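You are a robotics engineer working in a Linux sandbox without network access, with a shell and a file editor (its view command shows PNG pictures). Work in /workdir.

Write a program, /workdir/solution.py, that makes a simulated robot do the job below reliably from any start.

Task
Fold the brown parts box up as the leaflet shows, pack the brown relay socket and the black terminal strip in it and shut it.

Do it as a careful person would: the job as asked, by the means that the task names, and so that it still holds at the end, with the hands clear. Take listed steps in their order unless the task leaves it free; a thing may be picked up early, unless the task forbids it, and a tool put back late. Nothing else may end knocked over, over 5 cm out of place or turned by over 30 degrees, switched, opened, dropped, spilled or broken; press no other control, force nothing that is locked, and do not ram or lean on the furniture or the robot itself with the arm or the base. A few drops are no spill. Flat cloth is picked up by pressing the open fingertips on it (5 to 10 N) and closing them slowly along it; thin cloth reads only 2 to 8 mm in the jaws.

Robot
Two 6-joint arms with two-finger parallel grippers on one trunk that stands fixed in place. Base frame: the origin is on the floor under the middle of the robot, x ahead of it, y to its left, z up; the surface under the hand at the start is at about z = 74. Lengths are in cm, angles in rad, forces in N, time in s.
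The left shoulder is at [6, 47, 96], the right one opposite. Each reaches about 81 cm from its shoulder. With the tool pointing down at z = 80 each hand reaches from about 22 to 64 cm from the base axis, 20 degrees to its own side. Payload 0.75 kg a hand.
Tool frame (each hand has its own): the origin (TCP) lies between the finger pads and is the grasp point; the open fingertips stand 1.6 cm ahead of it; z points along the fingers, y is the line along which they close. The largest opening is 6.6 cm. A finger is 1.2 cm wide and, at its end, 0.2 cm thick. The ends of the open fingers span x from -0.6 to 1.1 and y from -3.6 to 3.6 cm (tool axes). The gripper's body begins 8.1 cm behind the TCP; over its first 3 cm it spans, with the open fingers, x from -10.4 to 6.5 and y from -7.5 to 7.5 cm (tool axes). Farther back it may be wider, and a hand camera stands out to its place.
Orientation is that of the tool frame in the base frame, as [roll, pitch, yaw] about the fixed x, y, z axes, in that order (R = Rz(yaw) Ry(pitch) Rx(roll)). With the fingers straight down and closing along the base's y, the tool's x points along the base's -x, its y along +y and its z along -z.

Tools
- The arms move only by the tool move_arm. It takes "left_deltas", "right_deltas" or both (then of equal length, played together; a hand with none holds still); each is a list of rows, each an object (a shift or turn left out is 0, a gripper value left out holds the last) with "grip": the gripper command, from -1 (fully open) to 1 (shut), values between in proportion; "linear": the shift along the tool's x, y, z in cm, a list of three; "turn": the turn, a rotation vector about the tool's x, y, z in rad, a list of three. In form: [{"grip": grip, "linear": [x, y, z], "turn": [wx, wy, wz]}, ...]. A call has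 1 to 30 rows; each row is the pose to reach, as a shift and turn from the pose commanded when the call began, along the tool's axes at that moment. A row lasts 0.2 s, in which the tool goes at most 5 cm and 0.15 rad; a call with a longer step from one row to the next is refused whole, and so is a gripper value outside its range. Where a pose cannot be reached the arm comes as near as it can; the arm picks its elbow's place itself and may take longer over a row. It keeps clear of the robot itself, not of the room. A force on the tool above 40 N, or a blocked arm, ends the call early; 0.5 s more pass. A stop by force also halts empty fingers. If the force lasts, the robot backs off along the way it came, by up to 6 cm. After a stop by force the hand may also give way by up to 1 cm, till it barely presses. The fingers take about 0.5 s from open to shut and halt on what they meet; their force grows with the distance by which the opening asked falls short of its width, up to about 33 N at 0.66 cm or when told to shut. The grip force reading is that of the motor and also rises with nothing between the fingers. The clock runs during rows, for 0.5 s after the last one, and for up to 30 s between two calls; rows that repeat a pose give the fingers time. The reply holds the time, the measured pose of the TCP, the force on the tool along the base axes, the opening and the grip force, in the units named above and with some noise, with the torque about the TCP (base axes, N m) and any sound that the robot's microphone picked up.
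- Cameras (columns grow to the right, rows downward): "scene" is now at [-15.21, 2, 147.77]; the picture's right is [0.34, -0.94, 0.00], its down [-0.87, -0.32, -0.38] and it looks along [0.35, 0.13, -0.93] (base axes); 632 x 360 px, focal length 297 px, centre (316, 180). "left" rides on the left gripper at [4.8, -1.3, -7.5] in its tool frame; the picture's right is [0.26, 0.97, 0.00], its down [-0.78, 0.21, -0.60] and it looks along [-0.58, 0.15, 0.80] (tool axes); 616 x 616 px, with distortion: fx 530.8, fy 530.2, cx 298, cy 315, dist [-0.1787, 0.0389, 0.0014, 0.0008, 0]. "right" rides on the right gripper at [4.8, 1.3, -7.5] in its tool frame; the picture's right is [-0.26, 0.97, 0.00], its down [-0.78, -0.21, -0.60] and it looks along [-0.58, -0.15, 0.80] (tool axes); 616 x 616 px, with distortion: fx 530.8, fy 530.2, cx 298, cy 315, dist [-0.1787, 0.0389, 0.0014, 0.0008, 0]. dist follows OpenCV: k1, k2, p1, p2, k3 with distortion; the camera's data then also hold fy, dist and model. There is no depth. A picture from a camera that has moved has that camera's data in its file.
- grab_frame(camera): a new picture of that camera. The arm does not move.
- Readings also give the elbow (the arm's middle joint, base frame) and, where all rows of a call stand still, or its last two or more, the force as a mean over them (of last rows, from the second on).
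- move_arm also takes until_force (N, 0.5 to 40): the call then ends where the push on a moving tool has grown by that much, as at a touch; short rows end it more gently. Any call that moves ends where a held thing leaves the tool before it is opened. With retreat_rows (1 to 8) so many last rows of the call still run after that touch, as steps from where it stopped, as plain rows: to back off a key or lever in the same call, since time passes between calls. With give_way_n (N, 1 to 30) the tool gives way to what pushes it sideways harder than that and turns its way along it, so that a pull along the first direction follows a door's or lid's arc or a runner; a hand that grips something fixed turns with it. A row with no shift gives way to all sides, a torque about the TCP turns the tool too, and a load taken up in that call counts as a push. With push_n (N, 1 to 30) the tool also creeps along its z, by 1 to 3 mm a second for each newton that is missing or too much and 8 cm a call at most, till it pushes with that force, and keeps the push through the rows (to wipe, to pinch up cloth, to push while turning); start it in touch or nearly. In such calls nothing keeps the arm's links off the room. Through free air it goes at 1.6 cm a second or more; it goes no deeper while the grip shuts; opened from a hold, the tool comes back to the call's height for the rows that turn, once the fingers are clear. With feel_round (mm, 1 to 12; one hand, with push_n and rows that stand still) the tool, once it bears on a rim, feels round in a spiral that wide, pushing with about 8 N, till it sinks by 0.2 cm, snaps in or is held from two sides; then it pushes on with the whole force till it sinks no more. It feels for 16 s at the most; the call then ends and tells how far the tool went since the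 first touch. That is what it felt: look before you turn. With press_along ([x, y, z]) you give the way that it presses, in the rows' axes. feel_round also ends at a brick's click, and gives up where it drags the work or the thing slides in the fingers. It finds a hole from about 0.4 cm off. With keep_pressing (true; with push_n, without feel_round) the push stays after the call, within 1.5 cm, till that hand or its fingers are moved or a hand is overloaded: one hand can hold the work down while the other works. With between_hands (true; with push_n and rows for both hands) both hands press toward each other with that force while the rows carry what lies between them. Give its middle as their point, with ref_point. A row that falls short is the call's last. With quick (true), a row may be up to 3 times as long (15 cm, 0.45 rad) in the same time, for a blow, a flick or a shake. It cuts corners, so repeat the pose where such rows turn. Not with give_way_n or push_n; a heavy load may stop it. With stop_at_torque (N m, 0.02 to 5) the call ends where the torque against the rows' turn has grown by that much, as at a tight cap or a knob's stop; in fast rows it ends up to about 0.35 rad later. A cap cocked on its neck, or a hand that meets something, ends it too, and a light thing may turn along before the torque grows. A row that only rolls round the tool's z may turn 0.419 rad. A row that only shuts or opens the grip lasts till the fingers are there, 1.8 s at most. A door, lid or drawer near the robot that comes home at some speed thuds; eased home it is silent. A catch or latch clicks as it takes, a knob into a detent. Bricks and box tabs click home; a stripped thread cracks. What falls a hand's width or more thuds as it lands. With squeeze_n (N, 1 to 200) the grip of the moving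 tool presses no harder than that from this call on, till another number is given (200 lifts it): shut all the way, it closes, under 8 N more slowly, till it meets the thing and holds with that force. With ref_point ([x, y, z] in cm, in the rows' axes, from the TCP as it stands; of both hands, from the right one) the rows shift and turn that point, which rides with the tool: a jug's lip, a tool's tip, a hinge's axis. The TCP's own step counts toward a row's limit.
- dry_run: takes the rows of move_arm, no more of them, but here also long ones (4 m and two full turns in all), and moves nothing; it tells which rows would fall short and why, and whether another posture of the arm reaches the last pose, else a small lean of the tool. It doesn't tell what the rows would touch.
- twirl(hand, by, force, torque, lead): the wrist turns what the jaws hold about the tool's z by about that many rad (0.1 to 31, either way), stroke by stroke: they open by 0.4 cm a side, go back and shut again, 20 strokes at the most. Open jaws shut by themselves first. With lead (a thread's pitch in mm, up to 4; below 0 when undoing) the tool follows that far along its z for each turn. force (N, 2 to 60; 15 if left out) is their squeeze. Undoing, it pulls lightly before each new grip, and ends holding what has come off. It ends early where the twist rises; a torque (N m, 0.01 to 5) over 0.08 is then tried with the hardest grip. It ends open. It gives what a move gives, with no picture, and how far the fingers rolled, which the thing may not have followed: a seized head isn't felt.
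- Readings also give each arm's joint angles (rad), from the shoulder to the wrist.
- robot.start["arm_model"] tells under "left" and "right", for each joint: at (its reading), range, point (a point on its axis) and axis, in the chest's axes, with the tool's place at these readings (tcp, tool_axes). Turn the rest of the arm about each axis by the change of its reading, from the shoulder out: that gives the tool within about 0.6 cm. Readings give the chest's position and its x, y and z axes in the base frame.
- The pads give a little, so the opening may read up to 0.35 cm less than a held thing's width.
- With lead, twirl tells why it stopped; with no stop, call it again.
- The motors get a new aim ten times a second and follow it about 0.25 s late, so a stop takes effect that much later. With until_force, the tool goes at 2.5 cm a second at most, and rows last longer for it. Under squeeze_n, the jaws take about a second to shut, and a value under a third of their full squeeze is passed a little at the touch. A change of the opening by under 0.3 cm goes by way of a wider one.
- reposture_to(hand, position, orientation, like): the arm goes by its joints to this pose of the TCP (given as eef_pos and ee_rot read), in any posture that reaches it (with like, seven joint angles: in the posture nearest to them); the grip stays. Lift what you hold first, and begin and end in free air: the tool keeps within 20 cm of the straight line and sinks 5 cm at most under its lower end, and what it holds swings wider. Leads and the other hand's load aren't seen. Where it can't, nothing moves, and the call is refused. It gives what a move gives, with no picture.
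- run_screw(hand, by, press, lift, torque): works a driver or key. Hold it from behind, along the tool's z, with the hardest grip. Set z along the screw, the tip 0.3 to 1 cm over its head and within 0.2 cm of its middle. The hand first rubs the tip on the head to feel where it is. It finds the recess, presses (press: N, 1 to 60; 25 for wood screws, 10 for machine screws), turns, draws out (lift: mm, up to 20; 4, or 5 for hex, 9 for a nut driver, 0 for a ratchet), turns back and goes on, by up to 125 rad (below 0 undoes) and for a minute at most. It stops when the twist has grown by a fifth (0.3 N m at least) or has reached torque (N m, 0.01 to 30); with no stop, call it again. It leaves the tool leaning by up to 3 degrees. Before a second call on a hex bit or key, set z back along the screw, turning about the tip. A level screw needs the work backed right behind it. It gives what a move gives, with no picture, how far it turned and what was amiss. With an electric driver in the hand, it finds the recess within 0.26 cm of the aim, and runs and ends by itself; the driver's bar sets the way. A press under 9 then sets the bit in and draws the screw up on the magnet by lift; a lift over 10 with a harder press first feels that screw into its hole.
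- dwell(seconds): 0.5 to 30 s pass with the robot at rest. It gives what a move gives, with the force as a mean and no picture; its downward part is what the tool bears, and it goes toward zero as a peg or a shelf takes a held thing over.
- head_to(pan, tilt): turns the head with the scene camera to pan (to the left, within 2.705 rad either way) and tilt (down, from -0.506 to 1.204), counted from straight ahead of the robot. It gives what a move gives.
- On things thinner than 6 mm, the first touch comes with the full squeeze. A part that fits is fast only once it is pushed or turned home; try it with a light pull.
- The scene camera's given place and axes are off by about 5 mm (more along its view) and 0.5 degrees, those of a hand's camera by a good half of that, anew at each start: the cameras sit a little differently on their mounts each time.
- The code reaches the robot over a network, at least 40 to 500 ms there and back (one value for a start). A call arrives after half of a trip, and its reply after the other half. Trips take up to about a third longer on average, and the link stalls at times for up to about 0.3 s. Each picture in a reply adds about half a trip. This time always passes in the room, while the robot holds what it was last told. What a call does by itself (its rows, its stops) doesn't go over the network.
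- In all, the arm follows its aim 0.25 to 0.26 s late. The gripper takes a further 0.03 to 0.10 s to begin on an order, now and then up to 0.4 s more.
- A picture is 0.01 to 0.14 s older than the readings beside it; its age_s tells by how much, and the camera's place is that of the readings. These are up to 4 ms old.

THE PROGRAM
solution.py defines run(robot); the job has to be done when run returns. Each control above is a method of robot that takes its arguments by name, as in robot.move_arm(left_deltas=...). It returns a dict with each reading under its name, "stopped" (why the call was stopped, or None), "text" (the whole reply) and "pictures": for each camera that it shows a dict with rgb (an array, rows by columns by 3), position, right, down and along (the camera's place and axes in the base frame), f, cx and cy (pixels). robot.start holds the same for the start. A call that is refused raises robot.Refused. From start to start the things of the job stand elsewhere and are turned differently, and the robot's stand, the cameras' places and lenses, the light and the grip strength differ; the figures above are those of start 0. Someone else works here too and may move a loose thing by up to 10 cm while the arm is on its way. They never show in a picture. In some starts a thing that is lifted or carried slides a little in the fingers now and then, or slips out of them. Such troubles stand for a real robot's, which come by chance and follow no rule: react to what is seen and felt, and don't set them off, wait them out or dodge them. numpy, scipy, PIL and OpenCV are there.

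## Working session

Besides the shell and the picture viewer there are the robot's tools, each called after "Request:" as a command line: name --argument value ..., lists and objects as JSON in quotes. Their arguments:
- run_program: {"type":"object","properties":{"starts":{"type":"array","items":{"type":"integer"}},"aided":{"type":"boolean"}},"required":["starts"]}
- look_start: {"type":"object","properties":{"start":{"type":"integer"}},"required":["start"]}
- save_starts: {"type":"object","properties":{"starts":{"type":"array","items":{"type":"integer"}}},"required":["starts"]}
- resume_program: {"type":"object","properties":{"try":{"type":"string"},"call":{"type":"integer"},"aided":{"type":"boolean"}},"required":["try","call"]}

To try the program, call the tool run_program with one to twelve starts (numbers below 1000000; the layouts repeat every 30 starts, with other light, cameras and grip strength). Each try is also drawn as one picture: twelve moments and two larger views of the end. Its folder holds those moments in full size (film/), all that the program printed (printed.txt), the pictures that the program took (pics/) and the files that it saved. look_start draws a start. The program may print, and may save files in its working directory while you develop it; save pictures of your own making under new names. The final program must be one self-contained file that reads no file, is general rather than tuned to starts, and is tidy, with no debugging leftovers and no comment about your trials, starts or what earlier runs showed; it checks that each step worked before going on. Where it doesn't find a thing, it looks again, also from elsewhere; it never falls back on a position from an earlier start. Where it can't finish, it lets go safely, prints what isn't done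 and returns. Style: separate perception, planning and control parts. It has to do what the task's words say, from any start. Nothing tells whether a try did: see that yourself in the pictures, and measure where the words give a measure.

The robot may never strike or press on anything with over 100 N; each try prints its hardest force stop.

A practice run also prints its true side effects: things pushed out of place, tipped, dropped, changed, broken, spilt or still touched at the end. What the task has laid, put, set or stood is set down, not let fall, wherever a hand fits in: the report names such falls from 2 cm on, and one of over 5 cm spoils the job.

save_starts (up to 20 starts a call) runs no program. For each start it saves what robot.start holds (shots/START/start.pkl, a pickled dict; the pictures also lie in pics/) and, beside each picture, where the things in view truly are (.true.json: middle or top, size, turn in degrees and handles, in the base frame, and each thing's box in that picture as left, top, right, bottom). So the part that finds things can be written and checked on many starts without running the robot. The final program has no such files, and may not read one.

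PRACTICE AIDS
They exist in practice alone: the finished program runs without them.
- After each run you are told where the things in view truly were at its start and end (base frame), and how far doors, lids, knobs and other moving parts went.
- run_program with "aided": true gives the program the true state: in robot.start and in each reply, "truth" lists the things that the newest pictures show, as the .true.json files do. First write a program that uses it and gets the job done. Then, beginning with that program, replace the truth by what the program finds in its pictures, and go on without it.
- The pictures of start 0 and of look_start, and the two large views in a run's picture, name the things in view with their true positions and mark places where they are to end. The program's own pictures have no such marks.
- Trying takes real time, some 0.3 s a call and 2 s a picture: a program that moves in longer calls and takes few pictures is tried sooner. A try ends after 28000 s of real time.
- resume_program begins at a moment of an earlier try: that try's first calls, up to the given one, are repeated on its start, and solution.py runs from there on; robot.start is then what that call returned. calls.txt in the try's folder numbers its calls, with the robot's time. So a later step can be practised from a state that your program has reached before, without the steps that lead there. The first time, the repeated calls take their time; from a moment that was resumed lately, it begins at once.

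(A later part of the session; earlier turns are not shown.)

```bash
cd /workdir; cat src/a_base.py src/d_control.py
```

```text
import math
import re
from contextlib import suppress
from functools import partial
from itertools import chain

import cv2
import numpy as np
from scipy.spatial.transform import Rotation

# ======================================================================
# Geometry (cm, N, s; angles of folds and leans in degrees)
# ======================================================================

UP = np.array([0.0, 0.0, 1.0])
NONE = np.zeros(3)
TABLE = 74.0
CARD = 0.3
OPEN = 6.6


def unit(v):
    v = np.asarray(v, float)
    return v / np.linalg.norm(v)


def sin(deg):
    return math.sin(math.radians(deg))


def cos(deg):
    return math.cos(math.radians(deg))


def wrap(deg, period=360.0):
    return (deg + period / 2) % period - period / 2


def rodrigues(axis, rad):
    x, y, z = axis
    c, s = math.cos(rad), math.sin(rad)
    k = 1 - c
    return np.array([[c + x * x * k, x * y * k - z * s, x * z * k + y * s],
                     [y * x * k + z * s, c + y * y * k, y * z * k - x * s],
                     [z * x * k - y * s, z * y * k + x * s, c + z * z * k]])


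def turn(axis, deg):
    return rodrigues(axis, math.radians(deg))


def exp_rot(v):
    angle = math.sqrt(v[0] ** 2 + v[1] ** 2 + v[2] ** 2)
    return rodrigues(np.asarray(v) / angle, angle) if angle > 1e-14 else np.eye(3)


def log_rot(rot):
    return Rotation.from_matrix(rot).as_rotvec()


def nearest_rot(matrix):
    u, _, v = np.linalg.svd(matrix)
    return u @ v


def upright(x_axis):
    """Tool orientation with the fingers straight down and the tool's x along x_axis."""
    x = unit([x_axis[0], x_axis[1], 0.0])
    return np.column_stack([x, np.cross(-UP, x), -UP])


def leaned(rot, toward, deg):
    """rot with the gripper's body leaned by deg toward a horizontal direction."""
    return turn(unit(np.cross(UP, toward)), deg) @ rot


def _panels():
    """The blank: name -> (parent, point on the crease, outward direction, outline).

    Its frame lies in the middle of the base: u points to the front wall, w = z x u.
    """
    def strip(u0, w0, u1, w1):
        return [(u0, -w0), (u1, -w1), (u1, w1), (u0, w0)]

    panels = {
        'base': (None, None, None, strip(-7.7, 9.15, 7.65, 9.15)),
        'front': ('base', (7.65, 0), (1, 0), strip(7.65, 9.25, 13.15, 9.25)),
        'top': ('front', (13.15, 0), (1, 0), strip(13.15, 9.1, 13.8, 9.0)),
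        'inner': ('top', (13.8, 0), (1, 0), strip(13.8, 8.88, 19.25, 8.62)),
        'back': ('base', (-7.7, 0), (-1, 0), strip(-7.7, 9.25, -13.2, 9.25)),
        'lid': ('back', (-13.2, 0), (-1, 0), strip(-13.2, 8.6, -27.4, 8.6)),
        'flap': ('lid', (-27.4, 0), (-1, 0), strip(-27.4, 8.3, -32.15, 7.05)),
    }
    ear = [(7.3, 9.5), (13.33, 9.5), (13.33, 13.5), (11.3, 14.48), (7.3, 14.48)]
    wing = [(-13.68, 8.6), (-14.27, 10.12), (-15.3, 11.3), (-16.9, 12.46), (-18.92, 13.41),
            (-24.95, 13.42), (-26.8, 8.6)]
    for s in (1, -1):
        panels['side', s] = ('base', (0, 9.15 * s), (0, s),
                             [(-7.3, 9.15 * s), (7.3, 9.15 * s), (7.3, 14.68 * s), (-7.3, 14.68 * s)])
        panels['wing', s] = ('lid', (0, 8.6 * s), (0, s), [(u, w * s) for u, w in wing])
        for e in (1, -1):
            panels['ear', s, e] = (('side', s), (7.3 * e, 0), (e, 0), [(u * e, w * s) for u, w in ear])
    return panels


PANELS = _panels()
NEAR, FAR = 1, -1      # sign of w
FRONT, BACK = 1, -1    # sign of u


class Box:
    """Where the box lies and how far each crease is folded."""

    def __init__(self, x, y, heading, folds=None):
        self.x, self.y, self.heading = float(x), float(y), float(heading)
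        self.folds = dict(folds) if folds else {name: 0.0 for name in PANELS if name != 'base'}
        self.rot = turn(UP, self.heading)
        self.U, self.W = self.rot[:, 0], self.rot[:, 1]
        self.origin = np.array([self.x, self.y, TABLE])

    def placed(self, x, y, heading):
        return Box(x, y, heading, self.folds)

    def toward(self, goal, share):
        origin = self.origin + share * (goal.origin - self.origin)
        return self.placed(origin[0], origin[1], self.heading + share * wrap(goal.heading - self.heading))

    def folded(self, folds):
        return Box(self.x, self.y, self.heading, {**self.folds, **folds})

    def at(self, u, w, z):
        return self.origin + self.rot @ np.array([u, w, z], float)

    def frames(self):
        """For each panel (rot, shift) from flat coordinates (z = 0 in mid card) to the base frame."""
        frames = {'base': (self.rot, self.origin + CARD / 2 * UP)}
        for name, (parent, point, out, _) in PANELS.items():
            if parent:
                rot, shift = frames[parent]
                fold = turn((out[1], -out[0], 0), self.folds[name])
                pivot = np.array([point[0], point[1], 0.0])
                frames[name] = (rot @ fold, shift + rot @ (pivot - fold @ pivot))
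        return frames

    def point(self, panel, u, w, z=0.0):
        rot, shift = self.frames()[panel]
        return rot @ np.array([u, w, z], float) + shift

    def holds(self, point):
        u, w, _ = (point - self.origin) @ self.rot
        return abs(u) < 7.5 and abs(w) < 9

    def corners(self):
        return [np.array([(u, w, 0) for u, w in PANELS[name][3]]) @ rot.T + shift
                for name, (rot, shift) in self.frames().items()]


class Part:
    """A part that stands on a level; its size is along its heading and across it."""

    def __init__(self, centre, level, heading, size):
        self.foot, self.heading, self.size = np.array([centre[0], centre[1], level], float), heading, size


JOINTS = [0, 1, 3, 4, 5, 6]


class Kinematics:
    """An arm's chain, in terms of its joint readings; offsets say how far the true angles differ."""

    def __init__(self, model, offsets=0.0):
        chest = np.array([0, 0, 96.0])
        self.model = model
        self.home = np.array(model['at'])[JOINTS] - offsets
        self.limits = np.array(model['range'])[JOINTS]
        self.points = np.array(model['point'])[JOINTS] + chest
        self.axes = np.array([unit(model['axis'][j]) for j in JOINTS])
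        self.tcp = np.array(model['tcp']) + chest
        self.tool = nearest_rot(np.array(model['tool_axes']).T)
        self.shoulder = self.points[1]

    def chain(self, q):
        """TCP, tool orientation, and the joints' axes and places."""
        rot, shift, axes, points = np.eye(3), np.zeros(3), [], []
        for axis, point, angle in zip(self.axes, self.points, q - self.home):
            axes.append(rot @ axis)
            points.append(rot @ point + shift)
            step = rodrigues(axis, angle)
            shift = shift + rot @ (point - step @ point)
            rot = rot @ step
        return rot @ self.tcp + shift, rot @ self.tool, np.array(axes), np.array(points)

    def forward(self, q):
        pos, rot, axes, points = self.chain(q)
        return pos, rot, np.vstack([np.cross(axes, pos - points).T, axes.T])

    def weight(self, q):
        """The torque (N m) of the arm's own weight at each joint."""
        tcp, _, axes, points = self.chain(q)
        torque = np.zeros(6)
        for last, mass, middle in ((1, 0.8, (points[1] + points[2]) / 2), (2, 0.9, (points[2] + points[4]) / 2),
                                   (5, 0.9, 0.6 * points[4] + 0.4 * tcp)):
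            torque[:last + 1] += 0.098 * mass * np.sum(np.cross(middle - points, -UP) * axes, axis=1)[:last + 1]
        return torque

    def inverse(self, pos, rot, q):
        """Joint angles near q for a pose, and whether they reach it."""
        q = np.array(q, float)
        weight = np.array([1, 1, 1, 20, 20, 20.0])
        for _ in range(40):
            p, r, jac = self.forward(q)
            error = np.r_[pos - p, log_rot(rot @ r.T)] * weight
            if np.linalg.norm(error) < 2e-3:
                break
            jac = jac * weight[:, None]
            step = np.linalg.solve(jac.T @ jac + 0.3 * np.eye(6), jac.T @ error)
            q = np.clip(q + step * min(1, 0.4 / np.abs(step).max()), *self.limits.T)
        return q, np.linalg.norm(error) < 0.05 and q[2] > 0.15

    def posture(self, pos, rot):
        """The plainest joint angles for a pose (wrist least twisted), or None if it is out of reach."""
        reach = pos - 20 * rot[:, 2] - self.shoulder
        rest = self.tcp - self.shoulder
        swing = math.atan2(reach[1], reach[0]) - math.atan2(rest[1], rest[0])
        found = []
        for twist, roll in ((0, 0), (0, 2.2), (0, -2.2), (1.3, -1.3), (-1.3, 1.3)):
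            q, reached = self.inverse(pos, rot, [self.home[0] + swing * self.axes[0][2], 0.6, 1.7, twist, 0.7, roll])
            if reached:
                found.append(q)
                if abs(q[3]) < 1.6 and abs(q[5]) < 2.7:
                    break
        return min(found, key=lambda q: abs(q[3]) + 3 * max(0, abs(q[5]) - 2.7), default=None)


class Trouble(Exception):
    """A step did not go as it should."""


class Way:
    """A waypoint: TCP pose, opening, and the force that the fingertips are to exert there."""

    def __init__(self, pos, rot, gap, force=NONE):
        self.pos, self.rot, self.gap, self.force = np.asarray(pos, float), rot, gap, force

    def but(self, shift=NONE, gap=None, force=None):
        return Way(self.pos + shift, self.rot, self.gap if gap is None else gap,
                   self.force if force is None else force)

    def tip(self, toward=None):
        return self.pos + tip_offset(self.rot, self.gap, toward)

    def turned(self, pivot, rot):
        return Way(pivot + rot @ (self.pos - pivot), rot @ self.rot, self.gap, self.force)


def tip_offset(rot, gap, toward=None):
    """From the TCP to the tip of the finger on the side `toward` (None: midway between the tips)."""
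    side = 0.0 if toward is None else np.sign(rot[:, 1] @ toward)
    return rot @ np.array([0.27, side * gap / 2, 1.6])


def tip_at(point, rot, gap, toward=None, force=NONE):
    return Way(point - tip_offset(rot, gap, toward), rot, gap, force)


def distance(a, b):
    """The shift (cm) and the turn (rad) between two waypoints."""
    return np.linalg.norm(b.pos - a.pos), np.linalg.norm(log_rot(a.rot.T @ b.rot))


def between(a, b, count):
    """count even steps from waypoint a to b."""
    spin = log_rot(a.rot.T @ b.rot)
    return [Way(a.pos + t * (b.pos - a.pos), a.rot @ exp_rot(t * spin), a.gap + t * (b.gap - a.gap),
                a.force + t * (b.force - a.force)) for t in np.arange(1, count + 1) / count]


def interpolate(start, ways, step):
    rows = []
    for way in ways:
        shift, spin = distance(start, way)
        need = max(shift / step, spin / 0.125, abs(way.gap - start.gap) / 2.2, np.linalg.norm(way.force - start.force) / 10)
        rows += between(start, way, max(1, math.ceil(need - 1e-6)))
        start = way
    return rows


# ======================================================================
# Control
# ======================================================================

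class Arm:
    """One arm. Its commands lead the wanted pose by the joints' sag and friction and by the wanted force."""

    STIFFNESS = np.array([85, 220, 220, 25, 55, 10]) * 100.0       # N cm / rad
    SAG = np.array([0, 2.5, 2.3, 10, 7.5, 0]) * 1e-3               # rad per N m of the arm's weight
    FRICTION = np.array([4.5, 4, 9.5, 2.5, 2.5, 6]) * 1e-3         # rad
    LOAD_FRICTION = np.array([0, 1.15, 0, 2, 1.2, 0]) * 1e-3       # rad per N m
    BLOCKED = 0.9                                                  # cm of lag that friction alone does not explain

    def __init__(self, body, name):
        self.body, self.name = body, name
        self.nominal = self.kin = Kinematics(body.reading['arm_model'][name])
        self.way = Way(NONE, np.eye(3), OPEN)
        self.q, self.command = None, None
        self.lead, self.trim = np.zeros(6), np.zeros(6)

    def read(self, key):
        return self.body.reading[f'{self.name}_{key}']

    def measured_joints(self):
        rot = Rotation.from_euler('xyz', self.read('ee_rot')).as_matrix()
        return self.nominal.inverse(np.array(self.read('eef_pos')), rot, np.array(self.read('joint angles'))[JOINTS])[0]

    def measured(self):
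        return Way(*self.kin.forward(self.measured_joints())[:2], self.read('finger_gap'))

    def sync(self):
        """Command the present pose outright, so that the rows that follow have a known origin."""
        self.q = self.measured_joints()
        self.way = self.measured().but(gap=self.way.gap)
        self.lead, self.trim = np.zeros(6), np.zeros(6)
        pos, rot, _ = self.nominal.forward(self.q - self.SAG * self.kin.weight(self.q))
        self.command = Way(pos, rot, self.way.gap)
        try:
            self.body.reading = self.body.robot.reposture_to(
                hand=self.name, position=pos.tolist(), orientation=Rotation.from_matrix(rot).as_euler('xyz').tolist(),
                like=self.read('joint angles'))
        except self.body.robot.Refused:
            self.command = Way(*self.nominal.forward(self.q)[:2], self.way.gap)

    def calibrate(self, offsets):
        self.kin = Kinematics(self.nominal.model, offsets)
        self.way = Way(*self.kin.forward(self.q)[:2], self.way.gap, self.way.force)

    def solve(self, rows):
        """Joint angles along rows, or None if one of them is out of reach."""
        q, path = self.q, []
        for way in rows:
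            q, reached = self.kin.inverse(way.pos, way.rot, q)
            if not reached:
                return None
            path.append(q)
        return path

    def dead_band(self, weight):
        return self.FRICTION + self.LOAD_FRICTION * np.abs(weight)

    def aim(self, way, q):
        """The pose to command so that the joints come to q and the fingertips exert the way's force."""
        weight = self.kin.weight(q)
        band = self.dead_band(weight)
        self.lead = np.clip(self.lead + 3 * (q - self.q), -band, band)
        self.trim = self.trim * np.exp(-np.abs(q - self.q) / 0.15)
        self.way, self.q = way, q
        jac = self.kin.forward(q)[2]
        torque = jac[:3].T @ way.force + jac[3:].T @ np.cross(1.6 * way.rot[:, 2], way.force)
        aim = q + self.lead + self.trim - self.SAG * weight + torque / self.STIFFNESS
        return Way(*self.nominal.forward(np.clip(aim, *self.kin.limits.T))[:2], way.gap)

    def deltas(self, aims):
        pos, rot = self.command.pos, self.command.rot
        self.command = aims[-1]
        return [{'grip': float(np.clip(1 - 2 * aim.gap / OPEN, -1, 1)), 'linear': (rot.T @ (aim.pos - pos)).tolist(),
                 'turn': log_rot(rot.T @ aim.rot).tolist()} for aim in aims]

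    def go(self, *ways, step=3.5, rest=0, **options):
        rows = interpolate(self.way, ways, step)
        self.body.play({self: rows + rows[-1:] * rest}, **options)

    def route(self, way):
        """Rows to a far pose, along a straight line in joint space."""
        goal = self.kin.posture(way.pos, way.rot)
        if goal is None:
            raise Trouble(f'the {self.name} hand cannot reach')
        fine = [self.kin.forward(q)[:2] for q in np.linspace(self.q, goal, 21)]
        pace = max(max(np.linalg.norm(b[0] - a[0]) / 3.8, np.linalg.norm(log_rot(a[1].T @ b[1])) / 0.135)
                   for a, b in zip(fine, fine[1:]))
        count = max(1, math.ceil(20 * max(pace, np.abs(goal - self.q).max() / 20 / 0.25)))
        return [Way(*self.kin.forward(q)[:2], way.gap) for q in np.linspace(self.q, goal, count + 1)[1:]]

    def travel(self, way, *then, step=3.5):
        self.body.play({self: self.route(way) + interpolate(way, then, step)})

    def lag(self):
        return np.linalg.norm(self.measured().pos - self.way.pos)

    def settle(self, tolerance=0.15):
        """Take out what the joints' friction has left of the way."""
        for _ in range(3):
            if not tolerance < self.lag() < self.BLOCKED:
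                return
            miss = self.q - self.measured_joints()
            miss[np.abs(miss) < 0.001] = 0
            edge = 0.8 * self.dead_band(self.kin.weight(self.q)) * np.sign(miss)
            stuck = (edge - self.lead) * miss > 0
            self.trim += np.where(stuck, 0.5, 1) * miss
            self.lead = np.where(stuck, edge, self.lead)
            self.go(self.way)

    def press(self, way, force, **options):
        """Come down on what lies at way and bear on it with that force."""
        touch = way.but(-0.15 * UP, force=NONE)
        self.go(touch, touch, way.but(force=-force * UP), step=0.5, rest=1, **options)
        for _ in range(8):
            height, borne = self.measured().pos[2] - self.way.pos[2], self.read('wrist_force')[2] > 0.3 * force
            if abs(height) > 0.15 or not borne:
                self.go(self.way.but(shift=(height if borne else min(height, -0.3)) * UP))
            if borne and height > -0.04 * force:
                return
        raise Trouble(f'the {self.name} hand found nothing to press on')

    def lift(self, by=9):
        self.go(self.way.but(0.6 * UP, force=NONE), self.way.but(by * UP, force=NONE))


class Body:
    """The robot with both arms; plays rows and keeps the last readings."""

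    def __init__(self, robot):
        self.robot, self.reading, self.clicks = robot, robot.start, 0
        self.left, self.right = Arm(self, 'left'), Arm(self, 'right')
        self.left.sync()
        self.right.sync()

    def play(self, rows, **options):
        count = max(len(r) for r in rows.values())
        rows = {arm: r + r[-1:] * (count - len(r)) for arm, r in rows.items()}
        joints = {arm: arm.solve(r) for arm, r in rows.items()}
        for arm in rows:
            if joints[arm] is None:
                raise Trouble(f'the {arm.name} hand cannot reach')
        aims, source = {arm: [arm.command] for arm in rows}, []
        for k in range(count):
            goal = {arm: arm.aim(rows[arm][k], joints[arm][k]) for arm in rows}
            steps = np.array([distance(aims[arm][-1], goal[arm]) for arm in rows]) / (4.9, 0.147)
            parts = max(1, math.ceil(steps.max()))
            source += [k] * parts
            for arm in rows:
                aims[arm] += between(aims[arm][-1], goal[arm], parts)
        for k in range(0, len(source), 30):
            deltas = {f'{arm.name}_deltas': arm.deltas(aims[arm][k + 1:k + 31]) for arm in rows}
            try:
                self.reading = self.robot.move_arm(**deltas, **options)
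                stopped, text = self.reading['stopped'], self.reading['text']
            except self.robot.Refused as refusal:
                stopped = text = str(refusal)
            self.clicks += text.count('click')
            if stopped or 'out of reach' in text:
                idle = {arm: arm.way for arm in (self.left, self.right) if arm not in rows}
                self.left.sync()
                self.right.sync()
                for arm, way in idle.items():
                    arm.go(way)
                if stopped and 'left the tool' in stopped:
                    done = source[min(len(source) - 1, k + int(re.search(r'row (\d+)', text).group(1)))]
                    return self.play({arm: interpolate(arm.way, r[done:], 3.8) for arm, r in rows.items()}, **options)
                raise Trouble(f'a move ended early: {stopped or "out of reach"}')

    def both(self, left, right, step=3.5, **options):
        self.play({self.left: interpolate(self.left.way, left, step),
                   self.right: interpolate(self.right.way, right, step)}, **options)

    def travel(self, left, right):
        self.play({self.left: self.left.route(left), self.right: self.right.route(right)})

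    def wait(self, seconds):
        self.reading = self.robot.dwell(seconds=seconds)
        self.clicks += self.reading['text'].count('click')
```

```bash
cd /workdir; cat dev/probe.py; cat dev/rep.py; sed -n 1,200p dev/dry.py; cat dev/harness.py
```

```text
PROBE = globals().get('PROBE', ('shut',))
_play2 = Body.play
def play2(self, rows, **options):
    try: _play2(self, rows, **options)
    finally:
        if where().split('<')[0] in PROBE:
            self.robot.grab_frame(camera='scene'); t = self.robot.true_box(); arm = list(rows)[-1]; m = arm.measured()
            log(f'   probe#{self.robot.n} {arm.name[0]} e{(m.pos - arm.way.pos).round(1)} F{arm.read("wrist_force")} ({t.x:.1f},{t.y:.1f},{t.heading:.0f},t{self.robot.T["brown parts box"]["tilt"]})', *[f'{short(k)}{t.folds[k]:.0f}' for k in ('back', 'lid', 'flap', ('wing', 1), ('wing', -1), ('side', 1), ('side', -1), ('ear', 1, -1), ('ear', -1, -1))])
Body.play = play2
import sys; sys.path.insert(0,'/workdir/dev')
from st import *
for d in sorted(glob.glob(f'/workdir/runs/{sys.argv[1]}_start*')):
    run=os.path.basename(d); R=[r for r in records(run) if r['kind']=='look']; r=R[-1]
    if not r['true']: continue
    b=Box(*r['true']); out=[]
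    shut=[x for x in R if 'shut' in x['where']]
    x=shut[0] if shut else r; bb=Box(*x['true'])
    for k,t in x['T'].items():
        if 'socket' in k or 'strip' in k:
            p=(np.array(t['centre'])-bb.origin)@bb.rot; out.append(f"{k[6:9]}({p[0]:.1f},{p[1]:.1f},{p[2]:.1f},t{t.get('tilt',0)})")
    print(run[4:],*out,*[f'{short(k)}{b.folds[k]:.0f}' for k in ('front','top','inner','back','lid','flap',('wing',1),('wing',-1))])
# offline stand-in: arm follows exactly; catches crashes, unreachable poses, near collisions
import sys,pickle,json,numpy as np,os,io,contextlib
src=open('/workdir/solution.py').read(); G={'__name__':'sol'}; exec(src,G); G['RESUME']=None
from scipy.spatial.transform import Rotation as Rot
G['Arm'].STIFFNESS=G['Arm'].STIFFNESS*1e6; G['Arm'].FRICTION=G['Arm'].SAG=G['Arm'].LOAD_FRICTION=np.zeros(6)
n=sys.argv[1]; os.makedirs('/workdir/tmp/dry',exist_ok=True); os.chdir('/workdir/tmp/dry')
BOX={'rail':((-2,2),(-7.5,7.5),(-10.5,-7.8)),'motor':((-2.6,2.6),(-3.4,3.4),(-23,-10.5)),'cam':((4,6.5),(0.1,2.5),(-9.4,-7)),'stalk':((2,5),(0,1.8),(-10.2,-8.8)),'d405':((-11,-7),(-2.5,2.5),(-14,-9.4)),'brk':((-7,-2.5),(-1.5,1.5),(-14.5,-12))}
def grid(b): return np.stack(np.meshgrid(*[np.linspace(a,c,max(2,int((c-a)/1.5)+1)) for a,c in b]),-1).reshape(-1,3)
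PTS={k:grid(b) for k,b in BOX.items()}; NAMES=np.concatenate([[k]*len(v) for k,v in PTS.items()]); ALL=np.vstack(list(PTS.values()))
def fing(g):
    return np.array([[x,s*y,1.6-d] for d in np.arange(0,9.5,1.0) for s in(1,-1) for x in(-.15-.41*min(d,7),.7+.26*min(d,7)) for y in(g/2+.07*d,g/2+.2+.43*min(d,6))])
def sdf(P,b):
    b=np.array(b); d=np.abs(P-b.mean(1))-(b[:,1]-b[:,0])/2; return np.linalg.norm(np.maximum(d,0),axis=1)+np.minimum(d.max(1),0)
FOOT=float(os.environ.get('FOOT',52))
class Fake:
    class Refused(Exception): pass
    def __init__(s):
        s.start=pickle.load(open(f'/workdir/shots/{n}/start.pkl','rb'))
        T={t['name']:t for c in('scene','right','left') for t in json.load(open(f'/workdir/shots/{n}/pics/000_{c}.true.json'))['things']}
        s.start['truth']=list(T.values()); s.cur=dict(s.start); s.K={h:G['Kinematics'](s.start['arm_model'][h]) for h in('left','right')}; s.calls=0
        s.st={h:(np.array(s.cur[h+'_eef_pos']),Rot.from_euler('xyz',s.cur[h+'_ee_rot']).as_matrix(),6.6,np.array(s.cur[h+'_joint angles'])[G['JOINTS']]) for h in s.K}
    def check(s,hs):
        out={}
        def note(k,d,names):
            i=d.argmin(); k=k+':'+names[i]
            if d[i]<out.get(k,9): out[k]=d[i]
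        W={}
        for h,(p,R,g,q) in s.st.items():
            F=fing(g); J=s.K[h].chain(q)[3]; arm=np.linspace(J[3]+(J[3]-J[4])*1.5,J[4],12)
            W[h]=(np.vstack([np.vstack([ALL*[1,1 if h=='right' else -1,1],F])@R.T+p,arm]),np.r_[NAMES,['finger']*len(F),['arm']*12],np.r_[np.zeros(len(ALL)+len(F)),np.full(12,3.5)])
        for h in hs:
            P,N,r=W[h]; o='left' if h=='right' else 'right'; p,R,g,q=s.st[o]; Q=(P-p)@R*[1,1 if o=='right' else -1,1]; nf=N!='finger'
            for k,b in BOX.items(): note(f'{h[0]}~{k}',sdf(Q,b)-r,N)
            note(f'{h[0]}~fing',np.linalg.norm(P[:,None]-W[o][0][W[o][1]=='finger'],axis=2).min(1)-r,N)
            note(f'{h[0]}~arm',np.linalg.norm(P[:,None]-W[o][0][W[o][1]=='arm'],axis=2).min(1)-r-3.5,N)
            note(h[0]+'~plat',sdf(P,((-50,17.5),(-70,70),(78,84)))-r,N); note(h[0]+'~table',(P[:,2]-74-r)[nf],N[nf])
            note(h[0]+'~leaf',np.where(P[:,2]<102,(FOOT+(P[:,2]-74)*19.3/26.5-P[:,0])*.81,9)-r,N)
            for k in('brown relay socket','black terminal strip'):
                if k in T and 'pack' not in G['where'](): note(h[0]+'~part',sdf(P-[*T[k]['centre'][:2],0],((-2.7,2.7),(-2.7,2.7),(74,76.8)))-r,N)
            job=G.get('JOB')
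            if job and job.box:
                for k,(rot,sh) in job.box.frames().items():
                    if abs(rot[2,2])>0.999 and sh[2]<74.3: continue
                    O=np.array(G['PANELS'][k][3]); b=((O[:,0].min(),O[:,0].max()),(O[:,1].min(),O[:,1].max()),(-.15,.15))
                    note(f'{h[0]}~{G["short"](k)}',(sdf((P-sh)@rot,b)-r)[nf],N[nf])
        return out
    def move_arm(s,**kw):
        s.cur=dict(s.cur,left_wrist_force=[0,0,20],right_wrist_force=[0,0,20],text='click'*('close_wall' in G['where']()),stopped=None); s.calls+=1; hs=[h for h in s.K if h+'_deltas' in kw]; S0=dict(s.st); worst={}
        for i in range(len(kw[hs[0]+'_deltas'])):
            for h in hs:
                r=kw[h+'_deltas'][i]; p0,R0=S0[h][:2]; pp,RR,_,q=s.st[h]
                p=p0+R0@r['linear'];R=R0@G['exp_rot'](r['turn']); q,ok=s.K[h].inverse(p,R,q)
                assert i<30 and np.linalg.norm(p-pp)<=5 and np.linalg.norm(G['log_rot'](RR.T@R))<=0.15,('step',np.linalg.norm(p-pp))
                s.st[h]=(p,R,(1-r['grip'])*3.3,q)
            for k,v in s.check(hs).items(): worst[k]=min(v,worst.get(k,9))
        for h in hs:
            p,R,g,q=s.st[h]; s.cur[h+'_eef_pos']=list(p);s.cur[h+'_ee_rot']=list(Rot.from_matrix(R).as_euler('xyz'));s.cur[h+'_joint angles']=list(np.insert(q,2,0)); s.cur[h+'_finger_gap']=max(round(g,2),{'prise':5.5,'pack':4.6}.get(G['where']().split('<')[0],0))
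        bad=sorted([(v,k) for k,v in worst.items() if v<float(os.environ.get('TOL',1.5))])[:4]
        if bad:
            print('!!',s.calls,G['where'](),' '.join(f'{k}={v:.1f}' for v,k in bad))
        s.cur['t']=round(s.cur['t']+0.2*(i+1)+0.65,1); return s.cur
    def grab_frame(s,camera): return dict(s.start,t=s.cur['t'])
    def reposture_to(s,**k): return dict(s.cur,text='')
    def head_to(s,**k): return dict(s.cur,text='')
    def dwell(s,seconds): s.cur=dict(s.cur,t=s.cur['t']+seconds); return s.cur
f=Fake(); G['FAKE']=True; OUT=[]
G['dump_state']=lambda j:b''; G['log']=lambda *a: print(*a); G['_print']=lambda *a:None; G['keep']=lambda i:None
Job=G['Job']; T={t['name']:t for t in f.start['truth']}; np_=np
def survey(self,attempt):
    self.doubts=[]; v=self.eyes.view('scene',f.start['pictures']['scene']); self.box=self.body.robot.true_box(); self.places=G['Places'](G['Surroundings'](v,self.box)); self.body.travel(G['REST']['left'],G['REST']['right'])
    if self.places.roll[1]<-10 or self.places.front[1]<-19: print('!!',vars(self.places))
Job.survey=survey; Job.look=lambda s,c:None; G['agreement']=lambda *a:(1,100); G['Eyes'].calibrate=lambda s,b,v:(print('!! views',len(v)) if len(v)<16 else 0,b)[1]
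P0=G['Places']; G['Surroundings0']=G['Surroundings']
cal0=Job.calibrate
def cal(self,a):
    p=self.places; G['Surroundings']=lambda *a:None; G['Places']=lambda *a:p; cal0(self,a)
Job.calibrate=cal; G['is_there']=lambda *a:True
PARTS=[G['Part'](T[k]['centre'],75,T[k]['yaw']+o,np.array(z)) for k,o,z in(('brown relay socket',90,(5.2,4.6)),('black terminal strip',0,(4.8,3))) if k in T]
G['find_parts']=lambda v,c,*a:PARTS[len(G['JOB'].packed):] or PARTS
o=io.StringIO()
try:
    with contextlib.redirect_stdout(o): G['run'](f)
    end=f"dry end t {f.cur['t']} calls {f.calls}"
except Exception:
    import traceback; end=''.join(l for l in traceback.format_exc().splitlines(True) if 'File' in l or not l.startswith(' '))[-600:]
print('\n'.join(l for l in o.getvalue().split('\n') if l.startswith('!!') or len(sys.argv)>2)); print(end)


# ---------------- development harness (not part of the final program) ----------------
import pickle, base64, io, sys
np.set_printoptions(precision=2, suppress=True, linewidth=200)
FAKE = False; RESUME = None; LAST = 99; LOG = []; QUIET = True
TN = {'right side': ('side', 1), 'left side': ('side', -1), 'right front ear': ('ear', 1, 1), 'left front ear': ('ear', -1, 1),
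      'right back ear': ('ear', 1, -1), 'left back ear': ('ear', -1, -1), 'front wall': 'front', 'wall top': 'top', 'inner wall': 'inner',
      'back wall': 'back', 'lid': 'lid', 'right lid wing': ('wing', 1), 'left lid wing': ('wing', -1), 'lid flap': 'flap'}
def short(k):
    return k[:2] if isinstance(k, str) else k[0][0] + 'NF'[k[1] < 0] + ('fb'[k[2] < 0] if len(k) > 2 else '')
def log(*a):
    with open('log.txt', 'a') as f: f.write(' '.join(map(str, a)) + '\n')
_print = print
def print(*a):
    log('!!', *a); _print(*a)
def where():
    f = sys._getframe(); names = []
    while f:
        if f.f_code.co_name in vars(Job) and f.f_code.co_name not in ('work', 'look', 'observe', '__init__') and isinstance(f.f_locals.get('self'), Job): names.append(f'{f.f_code.co_name}')
        f = f.f_back
    return '<'.join(names[:2])
class Spy:
    def __init__(s, robot):
        s.r = robot; s.start = robot.start; s.n = 0; s.T = {}; s.Refused = robot.Refused; s.t = 0; s.take(robot.start); s.fresh = {}
    def take(s, r):
        t = r.get('truth'); t = t['things'] if isinstance(t, dict) else t or []
        s.fresh = {x['name']: x for x in t}; s.T.update(s.fresh)
    def __getattr__(s, name):
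        f = getattr(s.r, name)
        def call(**kw):
            try: r = f(**kw)
            except s.Refused as e: log('REFUSED', name, e); raise
            s.n += 1; s.t = r.get('t', s.t)
            if name == 'grab_frame': s.take(r)
            else:
                s.last = r
                extra = [l for l in r['text'].split('\n') if l and not l.startswith(('t:', 'left_', 'right_', 'chest', 'head', 'truth')) and 'joints allow' not in l]
                extra = [l for l in extra if 'stops so far' not in l or 'stopped' in l]
                if extra and name in ('move_arm', 'reposture_to'): log(f'  >>[{s.n}]', where(), ' | '.join(extra)[:250])
            return r
        return call
    def true_box(s):
        if 'brown parts box' not in s.T: return None
        t = s.T['brown parts box']; b = Box(t['centre'][0], t['centre'][1], wrap(t['yaw'] - 90))
        for n, x in s.T.items():
            if n[16:] in TN: b.folds[TN[n[16:]]] = x['now']
        return b
def state(b): return (b.x, b.y, b.heading, b.folds) if b else None
def tell(job, tag, keys=()):
    spy = job.body.robot; t = spy.true_box(); b = job.box
    if b is None: return
    if t is None: return log(f'#{spy.n} t{spy.t:.0f} {tag} ({b.x:.1f},{b.y:.1f},{b.heading:.0f})', ' '.join(f'{short(k)}={b.folds[k]:.0f}' for k in keys))
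    keys = list(dict.fromkeys([*keys, *[k for k in b.folds if abs(b.folds[k] - t.folds[k]) > 8]])); tilt = spy.T['brown parts box']['tilt']
    log(f'#{spy.n} t{spy.t:.0f} {tag} ({t.x:.1f}{b.x - t.x:+.2f},{t.y:.1f}{b.y - t.y:+.2f},{t.heading:.0f}{wrap(b.heading - t.heading):+.1f}' + (f',tilt{tilt}' if tilt else '') + ')',
        ' '.join(f'{short(k)}{t.folds[k]:.0f}{b.folds[k] - t.folds[k]:+.0f}' for k in keys))
_observe, _look, _play = Job.observe, Job.look, Body.play
def observe(self, *doubts, hand=None):
    if FAKE: return
    before = state(self.box)
    try: _observe(self, *doubts, hand=hand)
    finally:
        tell(self, where() + ('+' + hand.name[0] if hand else ''), [k for d in doubts for k in d])
        keep(dict(kind='observe', n=self.body.robot.n, where=where(), before=before, after=state(self.box), doubts=doubts, hand=hand and hand.name))
def keep(item):
    with open('log.pkl', 'ab') as f: pickle.dump(item, f)
def look(self, camera):
    v = _look(self, camera); spy = self.body.robot
    keep(dict(kind='look', n=spy.n, where=where(), cam=camera, joints=v.joints, gap=v.kin and getattr(self.body, camera).read('finger_gap'), errors=self.eyes.errors, gains=self.eyes.gains,
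              box=state(self.box), true=state(spy.true_box()), T={k: x for k, x in spy.T.items() if not k.startswith('brown parts box ')}))
    return v
def play(self, rows, **options):
    try: _play(self, rows, **options)
    finally:
        if not FAKE:
            for arm in rows:
                m = arm.measured()
                with open('moves.txt', 'a') as f: f.write(f"{self.robot.n} {where()} {arm.name[0]} tip{m.tip().round(1)} e{(m.pos - arm.way.pos).round(2)} r{np.degrees(log_rot(m.rot @ arm.way.rot.T)).round(1)} F{arm.read('wrist_force')} g{m.gap} f{arm.read('finger_force')}\n")
Job.observe, Job.look, Body.play = observe, look, play
_find = find_parts
def find_parts(view, *a):
    ps = _find(view, *a); T = JOB.body.robot.T; out = []
    for p in ps:
        k = min([k for k in T if 'socket' in k or 'strip' in k], key=lambda k: np.linalg.norm(p.foot[:2] - T[k]['centre'][:2]), default=None)
        d = p.foot[:2] - T[k]['centre'][:2] if k else np.array([99, 99])
        out.append(f"{k[6:9]}{d.round(1)}h{wrap(p.heading - T[k]['yaw'], 90):.0f}z{p.foot[2]:.0f}s{p.size.round(1)}" if np.linalg.norm(d) < 3 else f'?{p.foot.round(0)}')
    log(f'  parts#{JOB.body.robot.n}', view.camera, *out)
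    return ps
_there = is_there
def is_there(view, part):
    spots = np.reshape(np.meshgrid(*[np.linspace(-0.25, 0.25, 7) * size for size in part.size], [1.0]), (3, -1)).T
    rgb = view.colours(view.project(spots @ turn(UP, part.heading).T + part.foot)); rgb = rgb[rgb[:, 0] >= 0]
    log(f'  there#{JOB.body.robot.n}', len(rgb), np.mean((yellowness(rgb) < 0.11) & ~is_table(rgb)).round(2)); return _there(view, part)
def dump_state(job):
    class P(pickle.Pickler):
        def reducer_override(s, o):
            if isinstance(o, type) and globals().get(o.__name__) is o and o.__module__ == Box.__module__: return eval, (o.__name__,)
            return NotImplemented
    f = io.BytesIO(); P(f).dump(job); return f.getvalue()
def save_state(job, index, what):
    spy = job.body.robot; job.body.robot = None; rd = job.body.reading
    job.body.reading = {k: v for k, v in rd.items() if k not in ('pictures', 'truth')}
    st = dump_state(job); job.body.robot = spy; job.body.reading = rd
    if not FAKE: pickle.dump((st, index, spy.n, spy.T), open(f'state_{index}.pkl', 'wb'))
    log(f'== {index} {what} call {spy.n} t{spy.t:.0f}')
def load_state(robot):
    class U(pickle.Unpickler):
        def find_class(s, m, n):
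            return (lambda name: globals()[name]) if n == 'eval' else super().find_class(m, n)
    st, index, n, T = pickle.loads(base64.b64decode(RESUME))
    job = U(io.BytesIO(st)).load(); spy = Spy(robot); spy.T = T; spy.n = n; spy.last = job.body.reading; job.body.robot = spy
    return job, index
def run(robot):
    global JOB
    JOB, first = load_state(robot) if RESUME else (Job(Spy(robot)), 0)
    steps = JOB.steps()
    for index, step in list(enumerate(steps))[first:]:
        save_state(JOB, index, step[0])
        if index > LAST: return
        try: JOB.work(*step)
        except Trouble:
            JOB.withdraw(); print('Not done from', index, step[0]); return
        if index == 1 and not FAKE:
            for c, e in JOB.eyes.errors.items(): log('  ', c, e[:3], np.degrees(e[3:6]), np.degrees(e[6:]))
            tell(JOB, 'calibrated'); log('  ', vars(JOB.places))
    print('DONE')
```

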